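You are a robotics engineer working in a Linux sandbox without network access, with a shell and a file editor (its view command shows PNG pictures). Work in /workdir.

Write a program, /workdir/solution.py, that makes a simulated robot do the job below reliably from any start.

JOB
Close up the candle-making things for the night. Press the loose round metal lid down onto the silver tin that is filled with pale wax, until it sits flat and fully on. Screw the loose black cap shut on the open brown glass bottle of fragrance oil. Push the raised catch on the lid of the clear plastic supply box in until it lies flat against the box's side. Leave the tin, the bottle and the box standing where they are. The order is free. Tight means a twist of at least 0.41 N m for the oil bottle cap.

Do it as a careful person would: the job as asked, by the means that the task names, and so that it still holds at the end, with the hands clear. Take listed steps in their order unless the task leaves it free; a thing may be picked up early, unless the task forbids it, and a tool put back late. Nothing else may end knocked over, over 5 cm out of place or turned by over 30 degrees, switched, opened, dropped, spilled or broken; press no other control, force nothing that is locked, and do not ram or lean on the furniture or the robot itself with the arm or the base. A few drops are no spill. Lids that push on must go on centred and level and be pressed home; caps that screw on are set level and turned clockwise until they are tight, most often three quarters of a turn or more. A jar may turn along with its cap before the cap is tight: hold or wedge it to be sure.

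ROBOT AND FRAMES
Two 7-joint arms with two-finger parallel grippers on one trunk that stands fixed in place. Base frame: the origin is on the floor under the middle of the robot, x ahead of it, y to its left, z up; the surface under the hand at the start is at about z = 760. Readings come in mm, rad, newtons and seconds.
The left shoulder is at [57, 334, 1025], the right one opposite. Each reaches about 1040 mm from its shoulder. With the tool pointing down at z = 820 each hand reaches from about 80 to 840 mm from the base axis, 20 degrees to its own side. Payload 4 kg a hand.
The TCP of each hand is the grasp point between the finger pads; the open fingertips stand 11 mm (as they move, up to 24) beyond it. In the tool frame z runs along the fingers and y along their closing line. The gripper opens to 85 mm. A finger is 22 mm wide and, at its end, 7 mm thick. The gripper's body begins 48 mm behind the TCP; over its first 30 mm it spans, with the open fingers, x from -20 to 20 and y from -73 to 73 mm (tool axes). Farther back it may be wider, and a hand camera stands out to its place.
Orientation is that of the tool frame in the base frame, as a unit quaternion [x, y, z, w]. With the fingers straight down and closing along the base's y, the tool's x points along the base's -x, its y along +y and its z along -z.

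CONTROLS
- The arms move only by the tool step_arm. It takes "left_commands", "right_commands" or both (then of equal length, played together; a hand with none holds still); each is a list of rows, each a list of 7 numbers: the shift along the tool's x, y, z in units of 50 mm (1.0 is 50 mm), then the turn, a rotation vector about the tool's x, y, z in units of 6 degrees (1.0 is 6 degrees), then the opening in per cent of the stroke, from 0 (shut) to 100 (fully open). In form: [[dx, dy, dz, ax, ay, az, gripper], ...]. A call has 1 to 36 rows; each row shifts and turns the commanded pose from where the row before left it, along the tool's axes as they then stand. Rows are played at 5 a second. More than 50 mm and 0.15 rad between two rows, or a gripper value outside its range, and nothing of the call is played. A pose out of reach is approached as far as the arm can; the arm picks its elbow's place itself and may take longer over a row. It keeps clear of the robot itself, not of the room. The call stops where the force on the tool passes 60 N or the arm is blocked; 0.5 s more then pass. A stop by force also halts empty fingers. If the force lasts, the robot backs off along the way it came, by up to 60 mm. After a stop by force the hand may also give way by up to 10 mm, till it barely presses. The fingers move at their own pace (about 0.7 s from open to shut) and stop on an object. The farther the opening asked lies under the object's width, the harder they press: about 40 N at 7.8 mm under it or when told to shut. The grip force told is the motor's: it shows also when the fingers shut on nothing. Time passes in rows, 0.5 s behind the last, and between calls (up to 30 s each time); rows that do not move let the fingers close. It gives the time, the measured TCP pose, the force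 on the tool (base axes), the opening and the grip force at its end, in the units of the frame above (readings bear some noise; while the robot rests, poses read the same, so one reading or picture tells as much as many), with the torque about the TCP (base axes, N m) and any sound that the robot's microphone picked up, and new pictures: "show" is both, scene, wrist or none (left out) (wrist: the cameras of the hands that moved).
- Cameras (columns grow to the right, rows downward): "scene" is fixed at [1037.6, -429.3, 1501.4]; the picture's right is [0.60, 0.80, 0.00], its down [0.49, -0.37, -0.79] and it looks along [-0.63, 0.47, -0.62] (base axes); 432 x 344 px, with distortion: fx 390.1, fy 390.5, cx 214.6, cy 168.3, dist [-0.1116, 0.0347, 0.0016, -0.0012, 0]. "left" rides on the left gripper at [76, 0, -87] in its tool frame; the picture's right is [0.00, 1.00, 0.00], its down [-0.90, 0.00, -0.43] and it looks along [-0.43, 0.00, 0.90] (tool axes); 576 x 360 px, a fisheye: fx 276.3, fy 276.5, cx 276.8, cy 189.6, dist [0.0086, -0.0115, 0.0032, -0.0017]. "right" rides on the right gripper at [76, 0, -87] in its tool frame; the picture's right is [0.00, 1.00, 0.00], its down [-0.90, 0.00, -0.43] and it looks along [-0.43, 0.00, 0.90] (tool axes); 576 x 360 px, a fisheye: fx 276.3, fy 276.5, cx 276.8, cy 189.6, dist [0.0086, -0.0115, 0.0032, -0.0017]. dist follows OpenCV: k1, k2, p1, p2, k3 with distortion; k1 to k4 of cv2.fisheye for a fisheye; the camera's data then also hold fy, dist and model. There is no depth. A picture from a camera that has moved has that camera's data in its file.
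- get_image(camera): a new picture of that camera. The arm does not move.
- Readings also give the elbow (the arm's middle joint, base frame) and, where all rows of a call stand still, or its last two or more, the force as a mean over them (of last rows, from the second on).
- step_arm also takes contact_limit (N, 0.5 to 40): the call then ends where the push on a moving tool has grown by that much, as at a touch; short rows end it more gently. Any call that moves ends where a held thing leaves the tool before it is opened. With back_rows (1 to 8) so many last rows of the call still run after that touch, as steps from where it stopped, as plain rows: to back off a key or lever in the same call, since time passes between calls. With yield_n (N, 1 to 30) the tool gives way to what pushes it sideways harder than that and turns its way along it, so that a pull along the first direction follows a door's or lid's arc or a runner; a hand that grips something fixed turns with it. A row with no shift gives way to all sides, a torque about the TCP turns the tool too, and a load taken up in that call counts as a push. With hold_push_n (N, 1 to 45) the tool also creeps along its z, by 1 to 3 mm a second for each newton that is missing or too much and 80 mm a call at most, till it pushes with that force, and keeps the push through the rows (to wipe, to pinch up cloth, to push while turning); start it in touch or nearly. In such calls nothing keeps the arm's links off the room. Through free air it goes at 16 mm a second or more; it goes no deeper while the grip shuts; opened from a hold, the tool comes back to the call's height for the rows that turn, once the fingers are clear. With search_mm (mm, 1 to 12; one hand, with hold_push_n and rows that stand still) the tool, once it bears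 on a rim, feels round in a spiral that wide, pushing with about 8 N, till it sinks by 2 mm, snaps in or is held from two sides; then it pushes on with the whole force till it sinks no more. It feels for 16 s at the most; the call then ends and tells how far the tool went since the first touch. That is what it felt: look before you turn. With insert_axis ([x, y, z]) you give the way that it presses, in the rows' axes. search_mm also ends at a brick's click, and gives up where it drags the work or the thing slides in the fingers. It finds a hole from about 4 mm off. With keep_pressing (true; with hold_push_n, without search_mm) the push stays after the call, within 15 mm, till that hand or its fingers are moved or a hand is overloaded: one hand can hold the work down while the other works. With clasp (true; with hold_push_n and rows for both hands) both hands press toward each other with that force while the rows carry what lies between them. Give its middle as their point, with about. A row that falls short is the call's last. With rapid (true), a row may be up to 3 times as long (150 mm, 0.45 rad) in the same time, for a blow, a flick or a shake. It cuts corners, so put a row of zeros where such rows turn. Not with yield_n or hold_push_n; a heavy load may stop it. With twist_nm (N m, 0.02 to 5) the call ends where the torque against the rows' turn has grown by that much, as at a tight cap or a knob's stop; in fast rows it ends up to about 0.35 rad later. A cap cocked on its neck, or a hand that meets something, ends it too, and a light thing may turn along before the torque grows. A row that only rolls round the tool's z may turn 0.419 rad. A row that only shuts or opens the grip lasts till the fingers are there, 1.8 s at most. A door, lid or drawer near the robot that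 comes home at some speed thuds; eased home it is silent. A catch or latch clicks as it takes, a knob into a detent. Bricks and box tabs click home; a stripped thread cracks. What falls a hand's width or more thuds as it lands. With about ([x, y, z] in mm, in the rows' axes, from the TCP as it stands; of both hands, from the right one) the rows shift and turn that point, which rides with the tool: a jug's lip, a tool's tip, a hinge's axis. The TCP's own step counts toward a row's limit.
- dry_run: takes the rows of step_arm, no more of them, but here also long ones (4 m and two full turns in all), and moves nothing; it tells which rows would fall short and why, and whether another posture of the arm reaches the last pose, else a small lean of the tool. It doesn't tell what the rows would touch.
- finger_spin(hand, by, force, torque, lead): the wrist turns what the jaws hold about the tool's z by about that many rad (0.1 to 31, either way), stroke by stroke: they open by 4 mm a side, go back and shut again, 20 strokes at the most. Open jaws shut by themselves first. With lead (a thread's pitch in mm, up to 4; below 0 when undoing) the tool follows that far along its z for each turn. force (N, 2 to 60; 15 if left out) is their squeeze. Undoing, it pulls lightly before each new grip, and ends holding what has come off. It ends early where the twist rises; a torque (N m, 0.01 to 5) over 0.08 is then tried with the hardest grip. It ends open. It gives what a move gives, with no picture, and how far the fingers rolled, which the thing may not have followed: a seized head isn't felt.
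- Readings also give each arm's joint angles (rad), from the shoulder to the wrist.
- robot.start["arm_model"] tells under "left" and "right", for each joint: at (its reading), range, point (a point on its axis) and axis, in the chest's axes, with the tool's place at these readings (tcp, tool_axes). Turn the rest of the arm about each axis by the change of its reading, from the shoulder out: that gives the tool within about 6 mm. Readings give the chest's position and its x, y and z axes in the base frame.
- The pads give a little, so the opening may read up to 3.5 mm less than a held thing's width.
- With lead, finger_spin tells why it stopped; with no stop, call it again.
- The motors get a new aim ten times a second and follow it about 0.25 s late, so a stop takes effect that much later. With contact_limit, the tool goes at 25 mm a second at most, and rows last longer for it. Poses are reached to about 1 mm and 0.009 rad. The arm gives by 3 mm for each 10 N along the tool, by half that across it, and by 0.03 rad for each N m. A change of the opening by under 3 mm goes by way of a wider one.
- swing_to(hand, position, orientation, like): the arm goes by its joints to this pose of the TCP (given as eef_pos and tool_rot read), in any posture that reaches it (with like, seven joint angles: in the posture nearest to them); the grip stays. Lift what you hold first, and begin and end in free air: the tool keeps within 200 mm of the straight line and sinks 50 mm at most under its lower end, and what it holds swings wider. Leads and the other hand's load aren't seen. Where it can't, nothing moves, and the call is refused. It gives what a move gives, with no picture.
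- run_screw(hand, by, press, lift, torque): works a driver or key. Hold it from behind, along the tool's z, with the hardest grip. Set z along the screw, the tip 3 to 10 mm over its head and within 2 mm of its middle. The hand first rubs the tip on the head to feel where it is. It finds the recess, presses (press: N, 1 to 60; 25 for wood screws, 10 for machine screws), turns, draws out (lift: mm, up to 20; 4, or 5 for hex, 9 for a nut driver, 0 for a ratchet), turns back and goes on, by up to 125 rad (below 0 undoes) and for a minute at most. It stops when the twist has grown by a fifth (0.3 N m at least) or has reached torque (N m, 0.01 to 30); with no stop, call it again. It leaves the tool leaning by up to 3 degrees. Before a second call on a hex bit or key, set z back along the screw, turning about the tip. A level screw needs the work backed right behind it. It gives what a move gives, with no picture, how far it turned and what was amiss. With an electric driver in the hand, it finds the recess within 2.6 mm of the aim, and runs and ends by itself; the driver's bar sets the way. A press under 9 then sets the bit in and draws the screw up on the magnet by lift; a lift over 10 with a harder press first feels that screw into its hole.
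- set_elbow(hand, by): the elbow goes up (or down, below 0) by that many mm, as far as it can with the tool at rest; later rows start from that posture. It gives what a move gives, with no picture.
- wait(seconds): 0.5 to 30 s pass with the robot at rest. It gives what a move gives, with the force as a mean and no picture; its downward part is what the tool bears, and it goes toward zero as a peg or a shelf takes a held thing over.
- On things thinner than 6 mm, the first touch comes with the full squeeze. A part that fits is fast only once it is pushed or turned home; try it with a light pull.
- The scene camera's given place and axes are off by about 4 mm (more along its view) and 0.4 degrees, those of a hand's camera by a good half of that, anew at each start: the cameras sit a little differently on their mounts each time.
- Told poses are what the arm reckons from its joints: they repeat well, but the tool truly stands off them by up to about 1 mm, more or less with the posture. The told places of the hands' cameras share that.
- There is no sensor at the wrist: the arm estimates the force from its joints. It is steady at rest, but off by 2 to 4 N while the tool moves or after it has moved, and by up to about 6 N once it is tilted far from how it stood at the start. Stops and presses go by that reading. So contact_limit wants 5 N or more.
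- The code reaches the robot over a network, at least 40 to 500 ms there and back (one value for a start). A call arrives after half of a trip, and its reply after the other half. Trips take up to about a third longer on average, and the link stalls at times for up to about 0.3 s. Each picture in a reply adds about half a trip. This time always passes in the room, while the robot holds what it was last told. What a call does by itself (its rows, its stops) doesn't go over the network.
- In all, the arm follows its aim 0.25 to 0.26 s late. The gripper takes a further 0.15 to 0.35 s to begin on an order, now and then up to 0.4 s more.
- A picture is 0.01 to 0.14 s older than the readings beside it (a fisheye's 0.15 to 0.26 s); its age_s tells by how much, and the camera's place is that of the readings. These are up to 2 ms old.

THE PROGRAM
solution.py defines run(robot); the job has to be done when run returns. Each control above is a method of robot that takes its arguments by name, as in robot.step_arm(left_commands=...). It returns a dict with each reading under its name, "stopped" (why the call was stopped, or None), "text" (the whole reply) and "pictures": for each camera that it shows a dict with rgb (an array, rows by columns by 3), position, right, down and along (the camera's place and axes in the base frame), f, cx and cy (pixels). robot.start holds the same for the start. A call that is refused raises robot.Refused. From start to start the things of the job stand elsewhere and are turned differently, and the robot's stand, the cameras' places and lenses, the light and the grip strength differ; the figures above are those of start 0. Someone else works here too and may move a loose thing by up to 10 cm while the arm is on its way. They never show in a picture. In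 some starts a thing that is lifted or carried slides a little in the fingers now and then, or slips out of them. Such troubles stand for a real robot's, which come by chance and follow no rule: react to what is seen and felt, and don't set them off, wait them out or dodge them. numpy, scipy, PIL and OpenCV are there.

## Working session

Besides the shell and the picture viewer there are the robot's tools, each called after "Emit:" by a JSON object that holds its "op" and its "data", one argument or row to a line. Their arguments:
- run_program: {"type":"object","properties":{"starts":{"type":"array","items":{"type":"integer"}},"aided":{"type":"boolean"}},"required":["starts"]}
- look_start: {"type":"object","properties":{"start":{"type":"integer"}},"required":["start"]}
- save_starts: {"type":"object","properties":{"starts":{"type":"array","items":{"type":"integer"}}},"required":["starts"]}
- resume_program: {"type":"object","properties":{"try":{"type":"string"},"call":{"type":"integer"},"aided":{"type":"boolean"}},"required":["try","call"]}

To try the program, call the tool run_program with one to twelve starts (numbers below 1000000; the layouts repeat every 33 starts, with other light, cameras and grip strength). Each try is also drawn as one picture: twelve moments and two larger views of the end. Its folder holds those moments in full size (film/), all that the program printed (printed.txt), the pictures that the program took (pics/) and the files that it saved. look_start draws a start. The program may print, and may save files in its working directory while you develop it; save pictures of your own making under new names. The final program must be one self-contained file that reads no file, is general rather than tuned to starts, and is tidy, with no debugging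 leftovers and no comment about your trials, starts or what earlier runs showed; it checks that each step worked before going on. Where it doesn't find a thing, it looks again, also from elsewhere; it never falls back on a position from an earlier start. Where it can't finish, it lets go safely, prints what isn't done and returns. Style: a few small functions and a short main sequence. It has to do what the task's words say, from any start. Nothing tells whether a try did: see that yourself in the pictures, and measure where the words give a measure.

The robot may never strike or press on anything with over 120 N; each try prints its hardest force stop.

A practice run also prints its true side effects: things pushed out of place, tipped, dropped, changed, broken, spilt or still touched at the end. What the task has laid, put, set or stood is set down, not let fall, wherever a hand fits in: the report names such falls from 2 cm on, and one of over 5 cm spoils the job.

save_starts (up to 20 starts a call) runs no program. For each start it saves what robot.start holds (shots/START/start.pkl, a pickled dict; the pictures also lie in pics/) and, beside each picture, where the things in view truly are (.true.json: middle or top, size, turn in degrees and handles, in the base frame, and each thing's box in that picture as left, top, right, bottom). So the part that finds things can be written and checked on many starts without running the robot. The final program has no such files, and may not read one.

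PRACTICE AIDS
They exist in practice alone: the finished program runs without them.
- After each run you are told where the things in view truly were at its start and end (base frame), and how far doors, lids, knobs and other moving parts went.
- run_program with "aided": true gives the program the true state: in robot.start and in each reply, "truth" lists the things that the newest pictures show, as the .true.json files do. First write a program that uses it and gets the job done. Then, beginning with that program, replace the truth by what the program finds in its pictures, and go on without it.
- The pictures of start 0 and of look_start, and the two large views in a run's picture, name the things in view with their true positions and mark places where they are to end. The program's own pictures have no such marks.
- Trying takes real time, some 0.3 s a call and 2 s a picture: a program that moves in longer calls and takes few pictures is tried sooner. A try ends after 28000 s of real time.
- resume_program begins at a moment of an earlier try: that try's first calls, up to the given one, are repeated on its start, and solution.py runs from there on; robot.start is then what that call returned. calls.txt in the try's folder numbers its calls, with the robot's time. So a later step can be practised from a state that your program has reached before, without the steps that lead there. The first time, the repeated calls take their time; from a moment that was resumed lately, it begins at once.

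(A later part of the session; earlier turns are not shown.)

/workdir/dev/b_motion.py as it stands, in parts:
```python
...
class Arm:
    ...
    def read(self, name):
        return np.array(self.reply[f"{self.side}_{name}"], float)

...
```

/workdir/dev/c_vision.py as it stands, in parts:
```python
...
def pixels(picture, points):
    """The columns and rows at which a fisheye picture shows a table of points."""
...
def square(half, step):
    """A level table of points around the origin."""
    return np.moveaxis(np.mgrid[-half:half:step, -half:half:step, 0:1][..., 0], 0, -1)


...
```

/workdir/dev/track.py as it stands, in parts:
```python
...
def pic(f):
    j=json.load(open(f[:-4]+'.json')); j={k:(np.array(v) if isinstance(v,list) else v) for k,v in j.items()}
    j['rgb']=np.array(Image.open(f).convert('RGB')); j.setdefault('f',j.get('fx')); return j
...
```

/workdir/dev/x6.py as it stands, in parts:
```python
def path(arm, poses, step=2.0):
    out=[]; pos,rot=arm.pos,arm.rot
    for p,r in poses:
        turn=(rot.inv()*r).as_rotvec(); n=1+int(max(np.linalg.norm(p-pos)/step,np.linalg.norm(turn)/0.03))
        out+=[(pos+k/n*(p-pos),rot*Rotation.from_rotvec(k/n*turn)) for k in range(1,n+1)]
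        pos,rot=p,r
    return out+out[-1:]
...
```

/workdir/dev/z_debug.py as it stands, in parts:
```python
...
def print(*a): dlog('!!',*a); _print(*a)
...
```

Emit:
{"op": "run_program", "data": {
  "starts": [224,225,226,227,228,229,230,231,232,233,234,245]
}}

```text
start 224: the program ran to its end; ended at 494 s after 284 calls; force stops 0; side effects: none; picture: runs/069_start224/film.png
truly, at the start (base frame, mm): lavender tin candle middle [776.0, 337.0, 782.0], turned -60.0 degrees; fragrance oil bottle middle [692.0, -21.0, 800.0], turned -30.0 degrees; supply box catch middle [648.0, -170.0, 813.0], turned to 80.0 degrees (shut 0.0, open 80.0); tin lid middle [630.0, 250.0, 766.0], turned -90.0 degrees; oil bottle cap middle [630.0, 80.0, 766.0], turned -90.0 degrees; dye bottle middle [687.0, -150.0, 805.0], turned -178.0 degrees; dye bottle cap middle [687.0, -167.0, 805.0], turned -178.0 degrees; long tealight wick middle [688.0, -98.0, 810.0], turned -90.0 degrees; supply box lid middle [719.0, -170.0, 829.0], turned to -0.0 degrees (shut 0.0, open 115.0); dye bottle middle [688.0, -222.0, 805.0], turned -176.0 degrees; dye bottle middle [677.0, -166.0, 774.0], turned -178.0 degrees; dye bottle cap middle [689.0, -239.0, 805.0], turned -176.0 degrees; dye bottle cap middle [677.0, -183.0, 774.0], turned -178.0 degrees; dye bottle cap middle [684.0, -122.0, 774.0], turned 172.0 degrees; dye bottle middle [687.0, -105.0, 774.0], turned 172.0 degrees; dye bottle middle [729.0, -131.0, 805.0], turned 12.0 degrees
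truly, at the end (base frame, mm): lavender tin candle middle [786.0, 336.0, 782.0], turned -58.0 degrees; fragrance oil bottle middle [691.0, -21.0, 800.0], turned -34.0 degrees; supply box catch middle [657.0, -172.0, 804.0], turned to -0.0 degrees (shut 0.0, open 80.0); dye bottle cap middle [693.0, -240.0, 805.0], turned -176.0 degrees; dye bottle middle [691.0, -223.0, 805.0], turned -176.0 degrees; dye bottle cap middle [684.0, -245.0, 774.0], turned 4.0 degrees; dye bottle middle [683.0, -228.0, 774.0], turned 4.0 degrees; dye bottle cap middle [690.0, -168.0, 805.0], turned -177.0 degrees; supply box lid middle [722.0, -171.0, 829.0], turned to -0.0 degrees (shut 0.0, open 115.0); dye bottle cap middle [711.0, -249.0, 774.0], turned 3.0 degrees; long tealight wick middle [725.0, -211.0, 810.0], turned -89.0 degrees; dye bottle cap middle [681.0, -184.0, 774.0], turned -177.0 degrees; dye bottle middle [690.0, -151.0, 805.0], turned -177.0 degrees; dye bottle middle [710.0, -232.0, 774.0], turned 3.0 degrees; dye bottle middle [680.0, -167.0, 774.0], turned -177.0 degrees; long tealight wick middle [754.0, -233.0, 810.0], turned -89.0 degrees
truly, parts that move: supply box catch turns from 0 (shut) to 80 (open) degrees: 80 at the start, -0 to 80 on the way, -0 at the end; supply box lid turns from 0 (shut) to 115 (open) degrees: -0 at the start, -0 to -0 on the way, -0 at the end
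Done with pressing the lid on the tin: all round it stands -0.5 to -0.5 mm over its seat
Done with screwing the cap on the bottle: it resists with 0.60 N m
Done with pushing in the box's catch: it lies flat

start 225: the program ran to its end; ended at 542 s after 319 calls; force stops 0; side effects: none; picture: runs/069_start225/film.png
truly, at the start (base frame, mm): lavender tin candle middle [774.0, 306.0, 782.0], turned 167.0 degrees; fragrance oil bottle middle [745.0, 56.0, 800.0], turned -15.0 degrees; supply box catch middle [648.0, -220.0, 813.0], turned to 80.0 degrees (shut 0.0, open 80.0); dye bottle middle [687.0, -200.0, 805.0], turned -178.0 degrees; long tealight wick middle [688.0, -148.0, 810.0], turned -90.0 degrees; dye bottle cap middle [687.0, -217.0, 805.0], turned -178.0 degrees; supply box lid middle [719.0, -220.0, 829.0], turned to -0.0 degrees (shut 0.0, open 115.0); dye bottle middle [688.0, -272.0, 805.0], turned -176.0 degrees; dye bottle middle [677.0, -216.0, 774.0], turned -178.0 degrees; dye bottle cap middle [684.0, -172.0, 774.0], turned 172.0 degrees; dye bottle middle [687.0, -155.0, 774.0], turned 172.0 degrees; dye bottle middle [729.0, -181.0, 805.0], turned 12.0 degrees; dye bottle cap middle [677.0, -233.0, 774.0], turned -178.0 degrees; dye bottle cap middle [689.0, -289.0, 805.0], turned -176.0 degrees; dye bottle cap middle [732.0, -198.0, 805.0], turned 12.0 degrees; lift-out tray middle [720.0, -220.0, 804.0], turned -90.0 degrees
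truly, at the end (base frame, mm): lavender tin candle middle [722.0, 251.0, 782.0], turned 167.0 degrees; fragrance oil bottle middle [745.0, 56.0, 800.0], turned -29.0 degrees; supply box catch middle [658.0, -222.0, 804.0], turned to -0.0 degrees (shut 0.0, open 80.0); dye bottle cap middle [694.0, -289.0, 805.0], turned -175.0 degrees; dye bottle middle [693.0, -272.0, 805.0], turned -175.0 degrees; dye bottle cap middle [692.0, -217.0, 805.0], turned -177.0 degrees; dye bottle cap middle [686.0, -295.0, 774.0], turned 4.0 degrees; dye bottle middle [684.0, -277.0, 774.0], turned 4.0 degrees; supply box lid middle [723.0, -220.0, 829.0], turned to -0.0 degrees (shut 0.0, open 115.0); dye bottle middle [691.0, -200.0, 805.0], turned -177.0 degrees; dye bottle cap middle [682.0, -234.0, 774.0], turned -177.0 degrees; tin lid middle [722.0, 251.0, 800.0], turned -73.0 degrees; long tealight wick middle [727.0, -260.0, 810.0], turned -89.0 degrees; dye bottle middle [681.0, -216.0, 774.0], turned -177.0 degrees; dye bottle cap middle [713.0, -298.0, 774.0], turned 3.0 degrees; lift-out tray middle [724.0, -220.0, 804.0], turned -89.0 degrees
truly, parts that move: supply box catch turns from 0 (shut) to 80 (open) degrees: 80 at the start, -0 to 80 on the way, -0 at the end; supply box lid turns from 0 (shut) to 115 (open) degrees: -0 at the start, -0 to -0 on the way, -0 at the end
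Done with pressing the lid on the tin: all round it stands 0.3 to 0.5 mm over its seat
Done with screwing the cap on the bottle: it resists with 0.69 N m
Done with pushing in the box's catch: it lies flat

start 226: the program ran to its end; ended at 615 s after 371 calls; force stops 0; side effects: none; picture: runs/069_start226/film.png
truly, at the start (base frame, mm): lavender tin candle middle [716.0, 232.0, 782.0], turned 84.0 degrees; fragrance oil bottle middle [591.0, 40.0, 800.0], turned -57.0 degrees; supply box catch middle [648.0, -270.0, 813.0], turned to 80.0 degrees (shut 0.0, open 80.0); tin lid middle [630.0, 150.0, 766.0], turned -90.0 degrees; dye bottle cap middle [687.0, -267.0, 805.0], turned -178.0 degrees; dye bottle middle [687.0, -250.0, 805.0], turned -178.0 degrees; supply box lid middle [719.0, -270.0, 829.0], turned to -0.0 degrees (shut 0.0, open 115.0); dye bottle middle [688.0, -322.0, 805.0], turned -176.0 degrees; dye bottle cap middle [689.0, -339.0, 805.0], turned -176.0 degrees; long tealight wick middle [688.0, -198.0, 810.0], turned -90.0 degrees; dye bottle middle [677.0, -266.0, 774.0], turned -178.0 degrees; dye bottle cap middle [677.0, -283.0, 774.0], turned -178.0 degrees; dye bottle middle [679.0, -327.0, 774.0], turned 3.0 degrees; dye bottle cap middle [684.0, -222.0, 774.0], turned 172.0 degrees; dye bottle middle [729.0, -231.0, 805.0], turned 12.0 degrees; lift-out tray middle [720.0, -270.0, 804.0], turned -90.0 degrees
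truly, at the end (base frame, mm): lavender tin candle middle [681.0, 296.0, 782.0], turned 79.0 degrees; fragrance oil bottle middle [588.0, 36.0, 800.0], turned -57.0 degrees; supply box catch middle [657.0, -272.0, 804.0], turned to -0.0 degrees (shut 0.0, open 80.0); tin lid middle [681.0, 296.0, 800.0], turned -71.0 degrees; dye bottle middle [692.0, -323.0, 805.0], turned -176.0 degrees; dye bottle cap middle [693.0, -340.0, 805.0], turned -176.0 degrees; dye bottle cap middle [691.0, -268.0, 805.0], turned -177.0 degrees; dye bottle middle [690.0, -251.0, 805.0], turned -177.0 degrees; supply box lid middle [723.0, -271.0, 829.0], turned to -0.0 degrees (shut 0.0, open 115.0); dye bottle middle [683.0, -328.0, 774.0], turned 4.0 degrees; dye bottle cap middle [681.0, -284.0, 774.0], turned -177.0 degrees; dye bottle cap middle [684.0, -345.0, 774.0], turned 4.0 degrees; dye bottle middle [680.0, -267.0, 774.0], turned -177.0 degrees; long tealight wick middle [691.0, -199.0, 810.0], turned -89.0 degrees; long tealight wick middle [726.0, -311.0, 810.0], turned -89.0 degrees; lift-out tray middle [724.0, -271.0, 804.0], turned -89.0 degrees
truly, parts that move: supply box catch turns from 0 (shut) to 80 (open) degrees: 80 at the start, -0 to 80 on the way, -0 at the end; supply box lid turns from 0 (shut) to 115 (open) degrees: -0 at the start, -0 to -0 on the way, -0 at the end
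Done with pressing the lid on the tin: all round it stands -0.1 to -0.0 mm over its seat
Done with screwing the cap on the bottle: it resists with 0.67 N m
Done with pushing in the box's catch: it lies flat

start 227: the program ran to its end; ended at 466 s after 294 calls; force stops 0; side effects: none; picture: runs/069_start227/film.png
truly, at the start (base frame, mm): lavender tin candle middle [831.0, 289.0, 782.0], turned 86.0 degrees; fragrance oil bottle middle [680.0, 20.0, 800.0], turned -165.0 degrees; supply box catch middle [698.0, -170.0, 813.0], turned to 80.0 degrees (shut 0.0, open 80.0); dye bottle middle [737.0, -150.0, 805.0], turned -178.0 degrees; dye bottle cap middle [737.0, -167.0, 805.0], turned -178.0 degrees; long tealight wick middle [738.0, -98.0, 810.0], turned -90.0 degrees; supply box lid middle [769.0, -170.0, 829.0], turned to -0.0 degrees (shut 0.0, open 115.0); dye bottle middle [738.0, -222.0, 805.0], turned -176.0 degrees; dye bottle middle [727.0, -166.0, 774.0], turned -178.0 degrees; dye bottle cap middle [739.0, -239.0, 805.0], turned -176.0 degrees; dye bottle cap middle [727.0, -183.0, 774.0], turned -178.0 degrees; dye bottle cap middle [734.0, -122.0, 774.0], turned 172.0 degrees; dye bottle middle [737.0, -105.0, 774.0], turned 172.0 degrees; tin lid middle [680.0, 250.0, 766.0], turned -90.0 degrees; dye bottle middle [779.0, -131.0, 805.0], turned 12.0 degrees; dye bottle middle [729.0, -227.0, 774.0], turned 3.0 degrees
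truly, at the end (base frame, mm): lavender tin candle middle [845.0, 288.0, 782.0], turned 87.0 degrees; fragrance oil bottle middle [680.0, 19.0, 800.0], turned -164.0 degrees; supply box catch middle [707.0, -172.0, 804.0], turned to -0.0 degrees (shut 0.0, open 80.0); dye bottle cap middle [744.0, -240.0, 805.0], turned -175.0 degrees; dye bottle middle [742.0, -223.0, 805.0], turned -175.0 degrees; dye bottle cap middle [735.0, -245.0, 774.0], turned 4.0 degrees; dye bottle middle [734.0, -228.0, 774.0], turned 4.0 degrees; dye bottle cap middle [741.0, -168.0, 805.0], turned -177.0 degrees; dye bottle cap middle [731.0, -184.0, 774.0], turned -177.0 degrees; supply box lid middle [773.0, -171.0, 829.0], turned to -0.0 degrees (shut 0.0, open 115.0); dye bottle middle [740.0, -151.0, 805.0], turned -177.0 degrees; dye bottle cap middle [762.0, -249.0, 774.0], turned 3.0 degrees; long tealight wick middle [776.0, -211.0, 810.0], turned -89.0 degrees; dye bottle middle [761.0, -232.0, 774.0], turned 3.0 degrees; dye bottle middle [730.0, -167.0, 774.0], turned -177.0 degrees; lift-out tray middle [774.0, -171.0, 804.0], turned -89.0 degrees
truly, parts that move: supply box catch turns from 0 (shut) to 80 (open) degrees: 80 at the start, -0 to 80 on the way, -0 at the end; supply box lid turns from 0 (shut) to 115 (open) degrees: -0 at the start, -0 to -0 on the way, -0 at the end
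Done with pressing the lid on the tin: all round it stands -0.4 to -0.2 mm over its seat
Done with screwing the cap on the bottle: it resists with 0.60 N m
Done with pushing in the box's catch: it lies flat

start 228: the program ran to its end; ended at 466 s after 285 calls; force stops 0; side effects: none; picture: runs/069_start228/film.png
truly, at the start (base frame, mm): lavender tin candle middle [821.0, 356.0, 782.0], turned 118.0 degrees; fragrance oil bottle middle [610.0, -28.0, 800.0], turned -61.0 degrees; supply box catch middle [698.0, -170.0, 813.0], turned to 80.0 degrees (shut 0.0, open 80.0); dye bottle middle [737.0, -149.0, 805.0], turned -178.0 degrees; dye bottle cap middle [737.0, -167.0, 805.0], turned -178.0 degrees; long tealight wick middle [738.0, -98.0, 810.0], turned -90.0 degrees; supply box lid middle [769.0, -170.0, 829.0], turned to -0.0 degrees (shut 0.0, open 115.0); dye bottle middle [738.0, -221.0, 805.0], turned -176.0 degrees; dye bottle middle [727.0, -165.0, 774.0], turned -178.0 degrees; dye bottle cap middle [739.0, -239.0, 805.0], turned -176.0 degrees; dye bottle cap middle [734.0, -122.0, 774.0], turned 172.0 degrees; dye bottle cap middle [727.0, -183.0, 774.0], turned -178.0 degrees; dye bottle middle [737.0, -105.0, 774.0], turned 172.0 degrees; dye bottle middle [779.0, -131.0, 805.0], turned 12.0 degrees
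truly, at the end (base frame, mm): lavender tin candle middle [829.0, 359.0, 782.0], turned 118.0 degrees; fragrance oil bottle middle [608.0, -27.0, 800.0], turned -59.0 degrees; supply box catch middle [707.0, -171.0, 804.0], turned to -0.0 degrees (shut 0.0, open 80.0); dye bottle cap middle [743.0, -239.0, 805.0], turned -175.0 degrees; dye bottle middle [741.0, -222.0, 805.0], turned -175.0 degrees; dye bottle cap middle [734.0, -245.0, 774.0], turned 4.0 degrees; oil bottle cap middle [608.0, -27.0, 837.0], turned -95.0 degrees; dye bottle middle [733.0, -227.0, 774.0], turned 4.0 degrees; dye bottle cap middle [741.0, -168.0, 805.0], turned -177.0 degrees; dye bottle cap middle [731.0, -184.0, 774.0], turned -177.0 degrees; supply box lid middle [773.0, -170.0, 829.0], turned to -0.0 degrees (shut 0.0, open 115.0); dye bottle middle [740.0, -150.0, 805.0], turned -177.0 degrees; dye bottle cap middle [761.0, -248.0, 774.0], turned 3.0 degrees; long tealight wick middle [776.0, -210.0, 810.0], turned -89.0 degrees; dye bottle middle [761.0, -231.0, 774.0], turned 3.0 degrees; dye bottle middle [730.0, -167.0, 774.0], turned -177.0 degrees
truly, parts that move: supply box catch turns from 0 (shut) to 80 (open) degrees: 80 at the start, -0 to 80 on the way, -0 at the end; supply box lid turns from 0 (shut) to 115 (open) degrees: -0 at the start, -0 to -0 on the way, -0 at the end
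Done with pressing the lid on the tin: all round it stands -0.1 to 0.1 mm over its seat
Done with screwing the cap on the bottle: it resists with 0.64 N m
Done with pushing in the box's catch: it lies flat

start 229: the program ran to its end; ended at 588 s after 376 calls; force stops 0; side effects: none; picture: runs/069_start229/film.png
truly, at the start (base frame, mm): lavender tin candle middle [779.0, 188.0, 782.0], turned 162.0 degrees; fragrance oil bottle middle [695.0, 38.0, 800.0], turned -154.0 degrees; supply box catch middle [698.0, -270.0, 813.0], turned to 80.0 degrees (shut 0.0, open 80.0); tin lid middle [680.0, 150.0, 766.0], turned -90.0 degrees; oil bottle cap middle [680.0, -20.0, 766.0], turned -90.0 degrees; dye bottle middle [737.0, -250.0, 805.0], turned -178.0 degrees; long tealight wick middle [738.0, -198.0, 810.0], turned -90.0 degrees; dye bottle cap middle [737.0, -267.0, 805.0], turned -178.0 degrees
truly, at the end (base frame, mm): lavender tin candle middle [828.0, 250.0, 782.0], turned 166.0 degrees; fragrance oil bottle middle [696.0, 36.0, 800.0], turned -167.0 degrees; supply box catch middle [708.0, -271.0, 804.0], turned to -0.0 degrees (shut 0.0, open 80.0); dye bottle middle [742.0, -322.0, 805.0], turned -176.0 degrees; dye bottle cap middle [743.0, -339.0, 805.0], turned -176.0 degrees; dye bottle cap middle [741.0, -267.0, 805.0], turned -177.0 degrees; dye bottle middle [740.0, -250.0, 805.0], turned -177.0 degrees; supply box lid middle [773.0, -270.0, 829.0], turned to -0.0 degrees (shut 0.0, open 115.0); dye bottle middle [733.0, -327.0, 774.0], turned 4.0 degrees; dye bottle cap middle [731.0, -284.0, 774.0], turned -177.0 degrees; dye bottle cap middle [734.0, -345.0, 774.0], turned 4.0 degrees; dye bottle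 middle [730.0, -266.0, 774.0], turned -177.0 degrees; long tealight wick middle [741.0, -199.0, 810.0], turned -89.0 degrees; long tealight wick middle [776.0, -310.0, 810.0], turned -89.0 degrees; dye bottle cap middle [737.0, -223.0, 774.0], turned 173.0 degrees; lift-out tray middle [774.0, -270.0, 804.0], turned -89.0 degrees
truly, parts that move: supply box catch turns from 0 (shut) to 80 (open) degrees: 80 at the start, -0 to 80 on the way, -0 at the end; supply box lid turns from 0 (shut) to 115 (open) degrees: -0 at the start, -0 to -0 on the way, -0 at the end
Trouble with pressing the lid on the tin: the tin lid has slipped in the fingers
Done with screwing the cap on the bottle: it resists with 0.64 N m
Done with pushing in the box's catch: it lies flat
Done with pressing the lid on the tin: all round it stands 0.3 to 0.6 mm over its seat

start 230: the program ran to its end; ended at 485 s after 286 calls; force stops 0; side effects: none; picture: runs/069_start230/film.png
truly, at the start (base frame, mm): lavender tin candle middle [659.0, 288.0, 782.0], turned 105.0 degrees; fragrance oil bottle middle [716.0, 181.0, 800.0], turned 44.0 degrees; supply box catch middle [598.0, -220.0, 813.0], turned to 80.0 degrees (shut 0.0, open 80.0); supply box lid middle [669.0, -220.0, 829.0], turned to -0.0 degrees (shut 0.0, open 115.0); dye bottle cap middle [637.0, -217.0, 805.0], turned -178.0 degrees; dye bottle middle [637.0, -200.0, 805.0], turned -178.0 degrees; dye bottle middle [638.0, -272.0, 805.0], turned -176.0 degrees; dye bottle cap middle [639.0, -289.0, 805.0], turned -176.0 degrees; long tealight wick middle [638.0, -148.0, 810.0], turned -90.0 degrees; tin lid middle [580.0, 200.0, 766.0], turned -90.0 degrees; dye bottle middle [627.0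, -216.0, 774.0], turned -178.0 degrees; dye bottle cap middle [627.0, -233.0, 774.0], turned -178.0 degrees; dye bottle middle [679.0, -181.0, 805.0], turned 12.0 degrees; dye bottle cap middle [682.0, -198.0, 805.0], turned 12.0 degrees; lift-out tray middle [670.0, -220.0, 804.0], turned -90.0 degrees; long tealight wick middle [672.0, -260.0, 810.0], turned -90.0 degrees
truly, at the end (base frame, mm): lavender tin candle middle [665.0, 288.0, 782.0], turned 105.0 degrees; fragrance oil bottle middle [717.0, 181.0, 800.0], turned 44.0 degrees; supply box catch middle [607.0, -222.0, 804.0], turned to -0.0 degrees (shut 0.0, open 80.0); dye bottle cap middle [643.0, -290.0, 805.0], turned -175.0 degrees; dye bottle middle [642.0, -273.0, 805.0], turned -175.0 degrees; tin lid middle [665.0, 288.0, 800.0], turned -77.0 degrees; dye bottle cap middle [641.0, -218.0, 805.0], turned -177.0 degrees; supply box lid middle [673.0, -221.0, 829.0], turned to -0.0 degrees (shut 0.0, open 115.0); dye bottle cap middle [635.0, -295.0, 774.0], turned 4.0 degrees; dye bottle middle [634.0, -278.0, 774.0], turned 4.0 degrees; dye bottle middle [640.0, -201.0, 805.0], turned -177.0 degrees; long tealight wick middle [676.0, -261.0, 810.0], turned -89.0 degrees; dye bottle cap middle [631.0, -235.0, 774.0], turned -177.0 degrees; dye bottle cap middle [662.0, -299.0, 774.0], turned 3.0 degrees; dye bottle middle [630.0, -217.0, 774.0], turned -177.0 degrees; dye bottle middle [661.0, -282.0, 774.0], turned 3.0 degrees
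truly, parts that move: supply box catch turns from 0 (shut) to 80 (open) degrees: 80 at the start, -0 to 80 on the way, -0 at the end; supply box lid turns from 0 (shut) to 115 (open) degrees: -0 at the start, -0 to -0 on the way, -0 at the end
Done with pressing the lid on the tin: all round it stands 0.3 to 0.4 mm over its seat
Done with screwing the cap on the bottle: it resists with 0.68 N m
Done with pushing in the box's catch: it lies flat

start 231: the program ran to its end; ended at 798 s after 433 calls; force stops 0; side effects: none; picture: runs/069_start231/film.png
truly, at the start (base frame, mm): lavender tin candle middle [673.0, 145.0, 782.0], turned 113.0 degrees; fragrance oil bottle middle [741.0, -8.0, 800.0], turned 19.0 degrees; supply box catch middle [598.0, -220.0, 813.0], turned to 80.0 degrees (shut 0.0, open 80.0); tin lid middle [580.0, 200.0, 766.0], turned -90.0 degrees; supply box lid middle [669.0, -220.0, 829.0], turned to -0.0 degrees (shut 0.0, open 115.0); dye bottle cap middle [637.0, -217.0, 805.0], turned -178.0 degrees; dye bottle middle [637.0, -200.0, 805.0], turned -178.0 degrees; dye bottle middle [638.0, -272.0, 805.0], turned -176.0 degrees; dye bottle cap middle [639.0, -289.0, 805.0], turned -176.0 degrees; long tealight wick middle [638.0, -148.0, 810.0], turned -90.0 degrees; oil bottle cap middle [580.0, 30.0, 766.0], turned -90.0 degrees; dye bottle middle [627.0, -216.0, 774.0], turned -178.0 degrees; dye bottle cap middle [627.0, -233.0, 774.0], turned -178.0 degrees; dye bottle middle [679.0, -181.0, 805.0], turned 12.0 degrees; dye bottle cap middle [682.0, -198.0, 805.0], turned 12.0 degrees; long tealight wick middle [672.0, -260.0, 810.0], turned -90.0 degrees
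truly, at the end (base frame, mm): lavender tin candle middle [736.0, 90.0, 782.0], turned 115.0 degrees; fragrance oil bottle middle [742.0, -8.0, 800.0], turned 10.0 degrees; supply box catch middle [607.0, -223.0, 804.0], turned to -0.0 degrees (shut 0.0, open 80.0); dye bottle cap middle [644.0, -291.0, 805.0], turned -175.0 degrees; dye bottle middle [642.0, -274.0, 805.0], turned -175.0 degrees; dye bottle cap middle [641.0, -219.0, 805.0], turned -177.0 degrees; supply box lid middle [673.0, -222.0, 829.0], turned to -0.0 degrees (shut 0.0, open 115.0); dye bottle cap middle [635.0, -296.0, 774.0], turned 4.0 degrees; dye bottle middle [634.0, -279.0, 774.0], turned 4.0 degrees; dye bottle middle [640.0, -202.0, 805.0], turned -177.0 degrees; long tealight wick middle [676.0, -262.0, 810.0], turned -89.0 degrees; dye bottle cap middle [631.0, -235.0, 774.0], turned -177.0 degrees; dye bottle cap middle [662.0, -300.0, 774.0], turned 3.0 degrees; dye bottle middle [630.0, -218.0, 774.0], turned -177.0 degrees; dye bottle middle [661.0, -282.0, 774.0], turned 3.0 degrees; lift-out tray middle [674.0, -222.0, 804.0], turned -89.0 degrees
truly, parts that move: supply box catch turns from 0 (shut) to 80 (open) degrees: 80 at the start, -0 to 80 on the way, -0 at the end; supply box lid turns from 0 (shut) to 115 (open) degrees: -0 at the start, -0 to -0 on the way, -0 at the end
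Trouble with pressing the lid on the tin: the tin lid has slipped in the fingers
Done with screwing the cap on the bottle: it resists with 0.59 N m
Done with pushing in the box's catch: it lies flat
Done with pressing the lid on the tin: all round it stands -0.3 to -0.2 mm over its seat

start 232: the program ran to its end; ended at 446 s after 286 calls; force stops 0; side effects: none; picture: runs/069_start232/film.png
truly, at the start (base frame, mm): lavender tin candle middle [782.0, 227.0, 782.0], turned -119.0 degrees; fragrance oil bottle middle [737.0, 42.0, 800.0], turned -115.0 degrees; supply box catch middle [698.0, -220.0, 813.0], turned to 80.0 degrees (shut 0.0, open 80.0); dye bottle cap middle [737.0, -217.0, 805.0], turned -178.0 degrees; dye bottle middle [738.0, -272.0, 805.0], turned -176.0 degrees; dye bottle middle [737.0, -200.0, 805.0], turned -178.0 degrees; dye bottle cap middle [739.0, -289.0, 805.0], turned -176.0 degrees; supply box lid middle [769.0, -220.0, 829.0], turned to -0.0 degrees (shut 0.0, open 115.0); long tealight wick middle [738.0, -148.0, 810.0], turned -90.0 degrees; dye bottle cap middle [727.0, -233.0, 774.0], turned -178.0 degrees; dye bottle middle [727.0, -216.0, 774.0], turned -178.0 degrees; dye bottle middle [729.0, -277.0, 774.0], turned 3.0 degrees; dye bottle cap middle [730.0, -294.0, 774.0], turned 3.0 degrees; dye bottle cap middle [734.0, -172.0, 774.0], turned 172.0 degrees; long tealight wick middle [772.0, -260.0, 810.0], turned -90.0 degrees; lift-out tray middle [770.0, -220.0, 804.0], turned -90.0 degrees
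truly, at the end (base frame, mm): lavender tin candle middle [790.0, 226.0, 782.0], turned -119.0 degrees; fragrance oil bottle middle [736.0, 43.0, 800.0], turned -114.0 degrees; supply box catch middle [707.0, -221.0, 804.0], turned to -0.0 degrees (shut 0.0, open 80.0); dye bottle cap middle [743.0, -290.0, 805.0], turned -176.0 degrees; dye bottle middle [741.0, -273.0, 805.0], turned -176.0 degrees; dye bottle cap middle [741.0, -218.0, 805.0], turned -178.0 degrees; dye bottle cap middle [734.0, -295.0, 774.0], turned 3.0 degrees; dye bottle middle [733.0, -278.0, 774.0], turned 3.0 degrees; dye bottle middle [740.0, -201.0, 805.0], turned -178.0 degrees; supply box lid middle [772.0, -221.0, 829.0], turned to -0.0 degrees (shut 0.0, open 115.0); dye bottle cap middle [731.0, -234.0, 774.0], turned -178.0 degrees; dye bottle middle [730.0, -217.0, 774.0], turned -178.0 degrees; long tealight wick middle [775.0, -261.0, 810.0], turned -90.0 degrees; dye bottle cap middle [761.0, -299.0, 774.0], turned 2.0 degrees; dye bottle middle [760.0, -281.0, 774.0], turned 2.0 degrees; long tealight wick middle [741.0, -149.0, 810.0], turned -90.0 degrees
truly, parts that move: supply box catch turns from 0 (shut) to 80 (open) degrees: 80 at the start, -0 to 80 on the way, -0 at the end; supply box lid turns from 0 (shut) to 115 (open) degrees: -0 at the start, -0 to -0 on the way, -0 at the end
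Done with pressing the lid on the tin: all round it stands -0.2 to 0.1 mm over its seat
Done with screwing the cap on the bottle: it resists with 0.61 N m
Done with pushing in the box's catch: it lies flat

start 233: the program ran to its end; ended at 440 s after 289 calls; force stops 0; side effects: none; picture: runs/069_start233/film.png
truly, at the start (base frame, mm): lavender tin candle middle [748.0, 189.0, 782.0], turned 39.0 degrees; fragrance oil bottle middle [710.0, 97.0, 800.0], turned -102.0 degrees; supply box catch middle [648.0, -220.0, 813.0], turned to 80.0 degrees (shut 0.0, open 80.0); dye bottle middle [687.0, -199.0, 805.0], turned -178.0 degrees; dye bottle cap middle [687.0, -217.0, 805.0], turned -178.0 degrees; supply box lid middle [719.0, -220.0, 829.0], turned to -0.0 degrees (shut 0.0, open 115.0); long tealight wick middle [688.0, -148.0, 810.0], turned -90.0 degrees; dye bottle middle [688.0, -271.0, 805.0], turned -176.0 degrees; dye bottle cap middle [689.0, -289.0, 805.0], turned -176.0 degrees; dye bottle middle [677.0, -215.0, 774.0], turned -178.0 degrees; dye bottle cap middle [677.0, -233.0, 774.0], turned -178.0 degrees; dye bottle cap middle [684.0, -172.0, 774.0], turned 172.0 degrees; dye bottle middle [729.0, -181.0, 805.0], turned 12.0 degrees; dye bottle middle [687.0, -155.0, 774.0], turned 172.0 degrees; dye bottle cap middle [732.0, -198.0, 805.0], turned 12.0 degrees; lift-out tray middle [720.0, -220.0, 804.0], turned -90.0 degrees
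truly, at the end (base frame, mm): lavender tin candle middle [759.0, 188.0, 782.0], turned 39.0 degrees; fragrance oil bottle middle [709.0, 97.0, 800.0], turned -103.0 degrees; supply box catch middle [658.0, -221.0, 804.0], turned to -0.0 degrees (shut 0.0, open 80.0); dye bottle cap middle [693.0, -289.0, 805.0], turned -175.0 degrees; dye bottle middle [692.0, -272.0, 805.0], turned -175.0 degrees; dye bottle cap middle [691.0, -218.0, 805.0], turned -177.0 degrees; dye bottle cap middle [684.0, -295.0, 774.0], turned 4.0 degrees; dye bottle middle [683.0, -278.0, 774.0], turned 4.0 degrees; supply box lid middle [723.0, -220.0, 829.0], turned to -0.0 degrees (shut 0.0, open 115.0); dye bottle middle [690.0, -200.0, 805.0], turned -177.0 degrees; dye bottle cap middle [681.0, -234.0, 774.0], turned -177.0 degrees; long tealight wick middle [726.0, -260.0, 810.0], turned -89.0 degrees; dye bottle middle [680.0, -217.0, 774.0], turned -177.0 degrees; dye bottle cap middle [712.0, -298.0, 774.0], turned 3.0 degrees; lift-out tray middle [724.0, -220.0, 804.0], turned -89.0 degrees; long tealight wick middle [691.0, -149.0, 810.0], turned -89.0 degrees
truly, parts that move: supply box catch turns from 0 (shut) to 80 (open) degrees: 80 at the start, -0 to 80 on the way, -0 at the end; supply box lid turns from 0 (shut) to 115 (open) degrees: -0 at the start, -0 to -0 on the way, -0 at the end
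Done with pressing the lid on the tin: all round it stands -0.4 to -0.3 mm over its seat
Done with screwing the cap on the bottle: it resists with 0.64 N m
Done with pushing in the box's catch: it lies flat

start 234: the program ran to its end; ended at 451 s after 296 calls; force stops 0; side effects: none; picture: runs/069_start234/film.png
truly, at the start (base frame, mm): lavender tin candle middle [712.0, 35.0, 782.0], turned 123.0 degrees; fragrance oil bottle middle [588.0, -75.0, 800.0], turned -108.0 degrees; supply box catch middle [598.0, -220.0, 813.0], turned to 80.0 degrees (shut 0.0, open 80.0); dye bottle cap middle [639.0, -289.0, 805.0], turned -176.0 degrees; dye bottle middle [638.0, -272.0, 805.0], turned -176.0 degrees; dye bottle cap middle [637.0, -217.0, 805.0], turned -178.0 degrees; supply box lid middle [669.0, -220.0, 829.0], turned to -0.0 degrees (shut 0.0, open 115.0); dye bottle middle [637.0, -200.0, 805.0], turned -178.0 degrees; dye bottle cap middle [630.0, -294.0, 774.0], turned 3.0 degrees; dye bottle middle [629.0, -277.0, 774.0], turned 3.0 degrees; dye bottle cap middle [627.0, -233.0, 774.0], turned -178.0 degrees; long tealight wick middle [672.0, -260.0, 810.0], turned -90.0 degrees; dye bottle middle [627.0, -216.0, 774.0], turned -178.0 degrees; lift-out tray middle [670.0, -220.0, 804.0], turned -90.0 degrees; dye bottle cap middle [657.0, -298.0, 774.0], turned 2.0 degrees; dye bottle middle [657.0, -281.0, 774.0], turned 2.0 degrees
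truly, at the end (base frame, mm): lavender tin candle middle [722.0, 31.0, 782.0], turned 123.0 degrees; fragrance oil bottle middle [585.0, -72.0, 800.0], turned -122.0 degrees; supply box catch middle [608.0, -222.0, 804.0], turned to -0.0 degrees (shut 0.0, open 80.0); dye bottle cap middle [643.0, -291.0, 805.0], turned -176.0 degrees; dye bottle middle [642.0, -273.0, 805.0], turned -176.0 degrees; dye bottle cap middle [642.0, -219.0, 805.0], turned -178.0 degrees; supply box lid middle [673.0, -222.0, 829.0], turned to -0.0 degrees (shut 0.0, open 115.0); dye bottle cap middle [635.0, -296.0, 774.0], turned 3.0 degrees; dye bottle middle [634.0, -279.0, 774.0], turned 3.0 degrees; dye bottle middle [641.0, -201.0, 805.0], turned -178.0 degrees; long tealight wick middle [676.0, -262.0, 810.0], turned -90.0 degrees; dye bottle cap middle [632.0, -235.0, 774.0], turned -178.0 degrees; dye bottle cap middle [662.0, -299.0, 774.0], turned 2.0 degrees; dye bottle middle [631.0, -218.0, 774.0], turned -178.0 degrees; dye bottle middle [661.0, -282.0, 774.0], turned 2.0 degrees; lift-out tray middle [674.0, -222.0, 804.0], turned -90.0 degrees
truly, parts that move: supply box catch turns from 0 (shut) to 80 (open) degrees: 80 at the start, -0 to 80 on the way, -0 at the end; supply box lid turns from 0 (shut) to 115 (open) degrees: -0 at the start, -0 to -0 on the way, -0 at the end
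Done with pressing the lid on the tin: all round it stands -0.3 to -0.1 mm over its seat
Done with screwing the cap on the bottle: it resists with 0.51 N m
Done with pushing in the box's catch: it lies flat

start 245: the program ran to its end; ended at 580 s after 376 calls; force stops 0; side effects: none; picture: runs/069_start245/film.png
truly, at the start (base frame, mm): lavender tin candle middle [582.0, 300.0, 782.0], turned -151.0 degrees; fragrance oil bottle middle [795.0, 12.0, 800.0], turned -55.0 degrees; supply box catch middle [648.0, -220.0, 813.0], turned to 80.0 degrees (shut 0.0, open 80.0); tin lid middle [630.0, 200.0, 766.0], turned -90.0 degrees; oil bottle cap middle [630.0, 30.0, 766.0], turned -90.0 degrees; long tealight wick middle [688.0, -148.0, 810.0], turned -90.0 degrees; dye bottle middle [687.0, -200.0, 805.0], turned -178.0 degrees; dye bottle cap middle [687.0, -217.0, 805.0], turned -178.0 degrees; supply box lid middle [719.0, -220.0, 829.0], turned to -0.0 degrees (shut 0.0, open 115.0); dye bottle middle [688.0, -272.0, 805.0], turned -176.0 degrees; dye bottle middle [687.0, -155.0, 774.0], turned 172.0 degrees; dye bottle cap middle [684.0, -172.0, 774.0], turned 172.0 degrees; dye bottle middle [677.0, -216.0, 774.0], turned -178.0 degrees; dye bottle middle [729.0, -181.0, 805.0], turned 12.0 degrees; dye bottle cap middle [677.0, -233.0, 774.0], turned -178.0 degrees; dye bottle cap middle [689.0, -289.0, 805.0], turned -176.0 degrees
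truly, at the end (base frame, mm): lavender tin candle middle [588.0, 298.0, 782.0], turned -149.0 degrees; fragrance oil bottle middle [794.0, 12.0, 800.0], turned -76.0 degrees; supply box catch middle [658.0, -222.0, 804.0], turned to -0.0 degrees (shut 0.0, open 80.0); tin lid middle [588.0, 298.0, 800.0], turned -59.0 degrees; dye bottle cap middle [694.0, -290.0, 805.0], turned -175.0 degrees; dye bottle middle [693.0, -273.0, 805.0], turned -175.0 degrees; dye bottle cap middle [692.0, -218.0, 805.0], turned -177.0 degrees; dye bottle cap middle [685.0, -295.0, 774.0], turned 4.0 degrees; dye bottle middle [684.0, -278.0, 774.0], turned 4.0 degrees; supply box lid middle [724.0, -221.0, 829.0], turned to -0.0 degrees (shut 0.0, open 115.0); dye bottle middle [691.0, -201.0, 805.0], turned -177.0 degrees; dye bottle cap middle [682.0, -234.0, 774.0], turned -177.0 degrees; long tealight wick middle [727.0, -261.0, 810.0], turned -89.0 degrees; dye bottle middle [681.0, -217.0, 774.0], turned -177.0 degrees; dye bottle cap middle [713.0, -299.0, 774.0], turned 3.0 degrees; dye bottle middle [712.0, -282.0, 774.0], turned 3.0 degrees
truly, parts that move: supply box catch turns from 0 (shut) to 80 (open) degrees: 80 at the start, -0 to 80 on the way, -0 at the end; supply box lid turns from 0 (shut) to 115 (open) degrees: -0 at the start, -0 to -0 on the way, -0 at the end
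Trouble with pressing the lid on the tin: the tin lid has slipped in the fingers
Done with screwing the cap on the bottle: it resists with 0.68 N m
Done with pushing in the box's catch: it lies flat
Done with pressing the lid on the tin: all round it stands -0.3 to -0.1 mm over its seat
```

```bash
cd /workdir; ls runs/069_start231 runs/069_start231/film; cat dev/track.py; python3 -c "
from PIL import Image
print(Image.open('runs/069_start231/film.png').size)
import glob
for f in sorted(glob.glob('runs/069_start231/film/*.png')): print(f, Image.open(f).size)"
```

```text
runs/069_start231:
calls.txt
film
film.png
pics
printed.txt
solution.py

runs/069_start231/film:
00_0s.png
01_42s.png
02_67s.png
03_109s.png
04_139s.png
05_199s.png
06_253s.png
07_351s.png
08_435s.png
09_600s.png
10_703s.png
11_798s.png
import sys,glob,json,os
exec(open('/workdir/dev/final_v1.py').read())
from PIL import Image
def pic(f):
    j=json.load(open(f[:-4]+'.json')); j={k:(np.array(v) if isinstance(v,list) else v) for k,v in j.items()}
    j['rgb']=np.array(Image.open(f).convert('RGB')); j.setdefault('f',j.get('fx')); return j
if __name__=='__main__':
    d=sys.argv[1]; c=np.array([float(sys.argv[2]),float(sys.argv[3]),804]); ims=[]
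    for f in sorted(glob.glob(d+'/pics/*_[lr]*.png')):
        p=pic(f)
        if np.linalg.norm((p['position']-c)[:2])>float(sys.argv[4]): continue
        im=cv2.remap(p['rgb'],*pixels(p,c+square(80,1.0)[::-1,::-1]),cv2.INTER_CUBIC).copy()
        cv2.circle(im,(79,79),32,(255,0,0),1); cv2.putText(im,os.path.basename(f)[:5],(2,12),0,0.45,(255,0,0),1); ims.append(im)
    ims+=[ims[0]*0]*(-len(ims)%8)
    Image.fromarray(np.vstack([np.hstack(ims[k:k+8]) for k in range(0,len(ims),8)])).save('/workdir/dev/v.png')
(1280, 1000)
runs/069_start231/film/00_0s.png (640, 400)
runs/069_start231/film/01_42s.png (640, 400)
runs/069_start231/film/02_67s.png (640, 400)
runs/069_start231/film/03_109s.png (640, 400)
runs/069_start231/film/04_139s.png (640, 400)
runs/069_start231/film/05_199s.png (640, 400)
runs/069_start231/film/06_253s.png (640, 400)
runs/069_start231/film/07_351s.png (640, 400)
runs/069_start231/film/08_435s.png (640, 400)
runs/069_start231/film/09_600s.png (640, 400)
runs/069_start231/film/10_703s.png (640, 400)
runs/069_start231/film/11_798s.png (640, 400)
```

View /workdir/runs/069_start231/film.png

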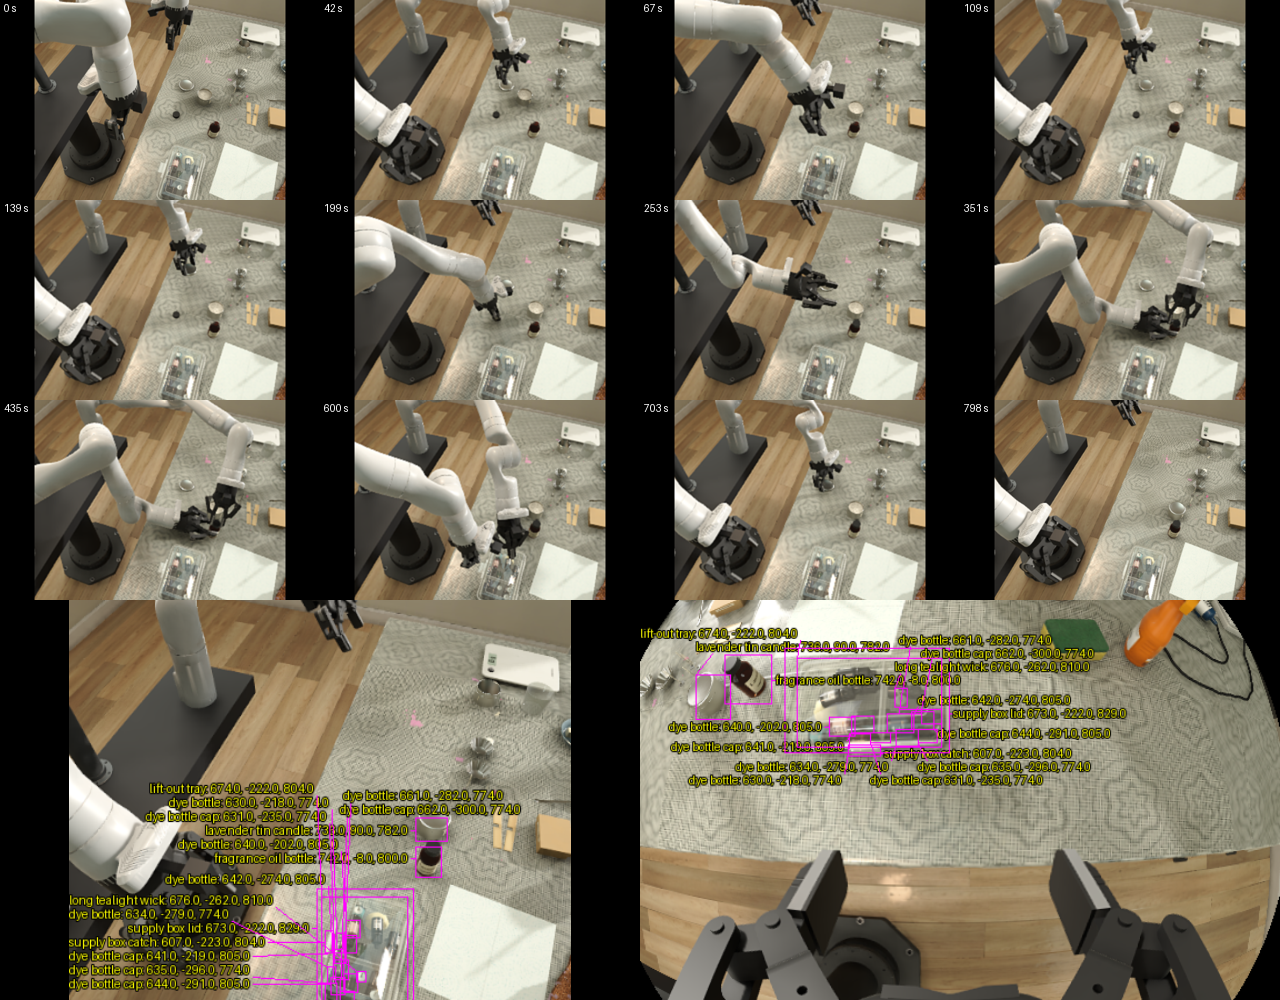

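```bash
cd /workdir; cat > dev/moved.py <<'EOF'
import sys,glob,json,os
src=open('/workdir/dev/track.py').read().split("if __name__")[0]; exec(src)
rows=[]
for a in sys.argv[1:]:
    d,x,y=a.split(','); c=np.array([float(x),float(y),804]); ims=[]
    for f in sorted(glob.glob('/workdir/runs/'+d+'/pics/*_[lr]*.png')):
        p=pic(f)
        if np.linalg.norm((p['position']-c)[:2])>210 or os.path.basename(f).startswith('000'): continue
        im=cv2.remap(p['rgb'],*pixels(p,c+square(120,1.5)[::-1,::-1]),cv2.INTER_CUBIC).copy()
        cv2.circle(im,(79,79),21,(255,0,0),1); cv2.putText(im,d[-3:]+' '+os.path.basename(f)[:5]+f" z{p['position'][2]:.0f}",(2,12),0,0.42,(255,0,0),1); ims.append(im)
    ims=(ims+[ims[0]*0]*8)[:8]; rows.append(np.hstack(ims))
Image.fromarray(np.vstack(rows)).save('/workdir/dev/v.png')
EOF
python3 dev/moved.py 069_start225,774,306 069_start226,716,232 069_start229,779,188 069_start231,673,145
```

```text
(no output)
```

View /workdir/dev/v.png

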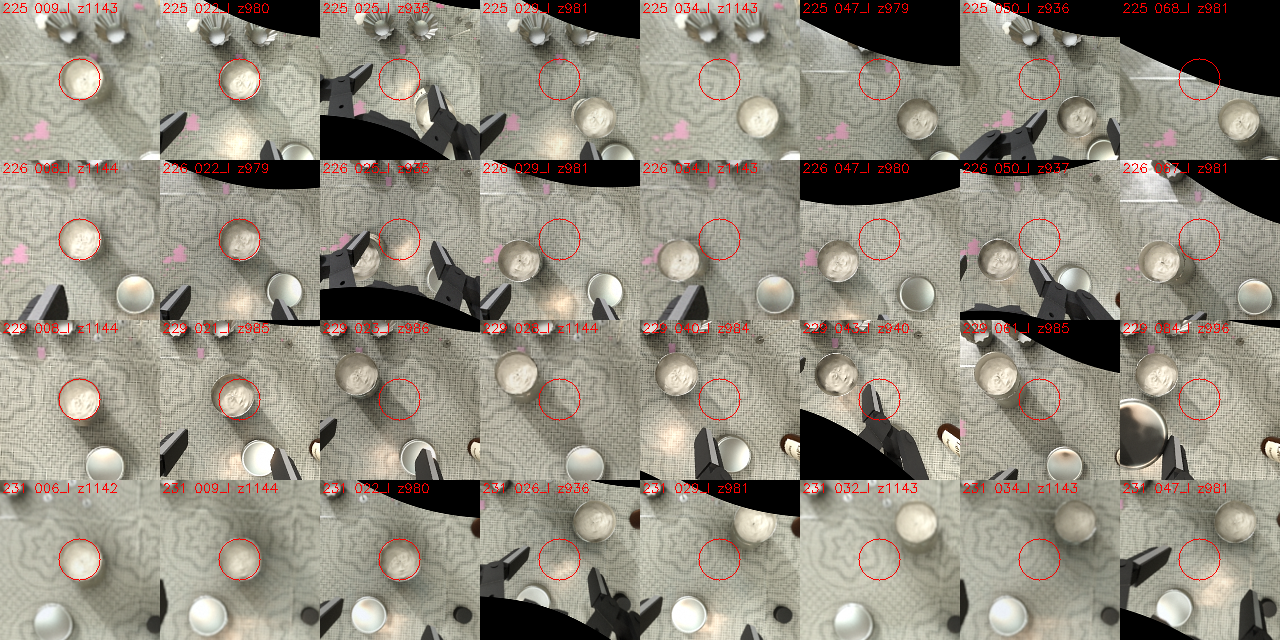

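```bash
cd /workdir; sed -n 195,262p runs/069_start234/calls.txt | awk '{printf "%s:%s:%s  ", $1,$2,substr($4,1,4)}'; echo; cat dev/tw.py; ls runs | tail -22 | head -12; tail -25 runs/06[2-5]_start211/solution.py | tail -32
```

```text
195:308.5:step  196:309.4:step  197:310.4:step  198:311.4:step  199:312.3:step  200:313.2:step  201:314.0:step  202:315.4:step  203:317.8:step  204:318.7:step  205:320.1:step  206:320.8:step  207:321.8:step  208:322.8:step  209:323.8:step  210:324.7:step  211:325.5:step  212:326.3:step  213:327.6:step  214:330.0:step  215:331.0:step  216:332.9:step  217:333.6:step  218:334.6:step  219:335.6:step  220:336.5:step  221:337.5:step  222:338.3:step  223:339.1:step  224:340.6:step  225:343.0:step  226:344.0:step  227:345.5:step  228:346.3:step  229:347.3:step  230:348.4:step  231:349.4:step  232:350.2:step  233:351.0:step  234:351.7:step  235:352.5:step  236:353.9:step  237:356.2:step  238:357.2:step  239:359.1:step  240:359.8:step  241:360.8:step  242:361.6:step  243:362.4:step  244:363.1:step  245:363.9:step  246:364.7:step  247:366.1:step  248:367.4:step  249:368.6:step  250:370.0:step  251:371.4:step  252:374.3:step  253:375.2:swin  254:376.6:step  255:378.3:step  256:380.1:step  257:381.5:step  258:383.1:step  259:388.1:swin  260:391.2:step  261:391.3:get_  262:393.7:step  
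import pickle, numpy as np, sys, re, glob
from scipy.spatial.transform import Rotation as R
for run in sorted(glob.glob(f'runs/{sys.argv[1]}_start*'),key=lambda s:int(s.split('start')[1])):
    P=pickle.load(open(run+'/pics.pkl','rb'))
    a=[p for p in P if 'side' in p['tag']]
    if not a: continue
    t0=a[-1]['truth']; t1=P[-1]['truth']
    a1=[p for p in P if p['tag']=='log' and p['n']>a[-1]['n']]
    if not a1: continue
    t1=a1[0]['truth']
    c,b='oil bottle cap','fragrance oil bottle'
    w=lambda x:(x+180)%360-180
    db=w(t1[b]['yaw']-t0[b]['yaw']); dc=w(t1[c]['yaw']-t0[c]['yaw'])
    L=open(run+'/log.txt').read()
    S=[eval(re.search(r'\] (\[[^\]]*\])',l[l.index(' F '):]).group(1)) for l in L.split('\n') if 'stroke' in l]
    f=re.findall(r' f ([\d.]+)',L)[-1]
    print(run[9:],re.search(r'hold by (.*)',L).group(1),'f',f,'bottle',db,'cap rel',360-(dc-db),'n',len(S),S[-3:] if len(S[-2])<4 else S[-2:])
066_start216
066_start217
066_start218
066_start219
066_start220
066_start221
066_start222
066_start223
067_start212
068_start212
069_start224
069_start225
    _LOG[-1]+=' | '+t
_run=run
def run(robot):
    _SPY[0]=Spy(robot)
    try: _run(_SPY[0])
    finally:
        if _SPY[0].aided:
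            for c in ('scene',): TAG[0]='end'; _SPY[0].get_image(camera=c)
            dlog('END',_brief(),'t',_SPY[0].last['time'])
        open('log.txt','w').write('\n'.join(_LOG)+'\n')
        _pk.dump(_CALLS,open('calls.pkl','wb'))
        _pk.dump(_PICS,open('pics.pkl','wb'))


def _run(robot):
    arms=[Arm(robot,'left'),Arm(robot,'right')]; arms[0].partner=arms[1]; arms[1].partner=arms[0]
    _print([(a.pos,a.read('opening'),a.read('grasp_force')) for a in arms])
    t=min(arms,key=lambda a:a.rot.apply(UP)[2]); t.asked_opening=44.; t.camera_errors=[np.zeros(3)]
    def show(): t.look(); _print(_brief(only=('oil bottle cap','fragrance oil bottle')))
    show(); place=np.array([639.,90.]); lean=np.degrees(np.arccos(-t.rot.apply(UP)[2])); h=heading_of(t.rot.apply(UP)); _print(h,lean)
    t.grip(44.); pose=turn_pose(place,h,lean); t.move(*pose)
    turn_about(t,place,30); base=[turn_about(t,place,-5) for _ in range(6)]; turn_about(t,place,30); t.move(*turn_pose(place,h+30,lean))
    t.grip(0.); _print(t.read('grasp_force')); t.shift(-6*UP)
    _print(np.round(base,2),np.round([turn_about(t,place,-3)-np.median(base) for _ in range(10)],2))
    t.shift(6*UP); t.grip(44.); show()
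```

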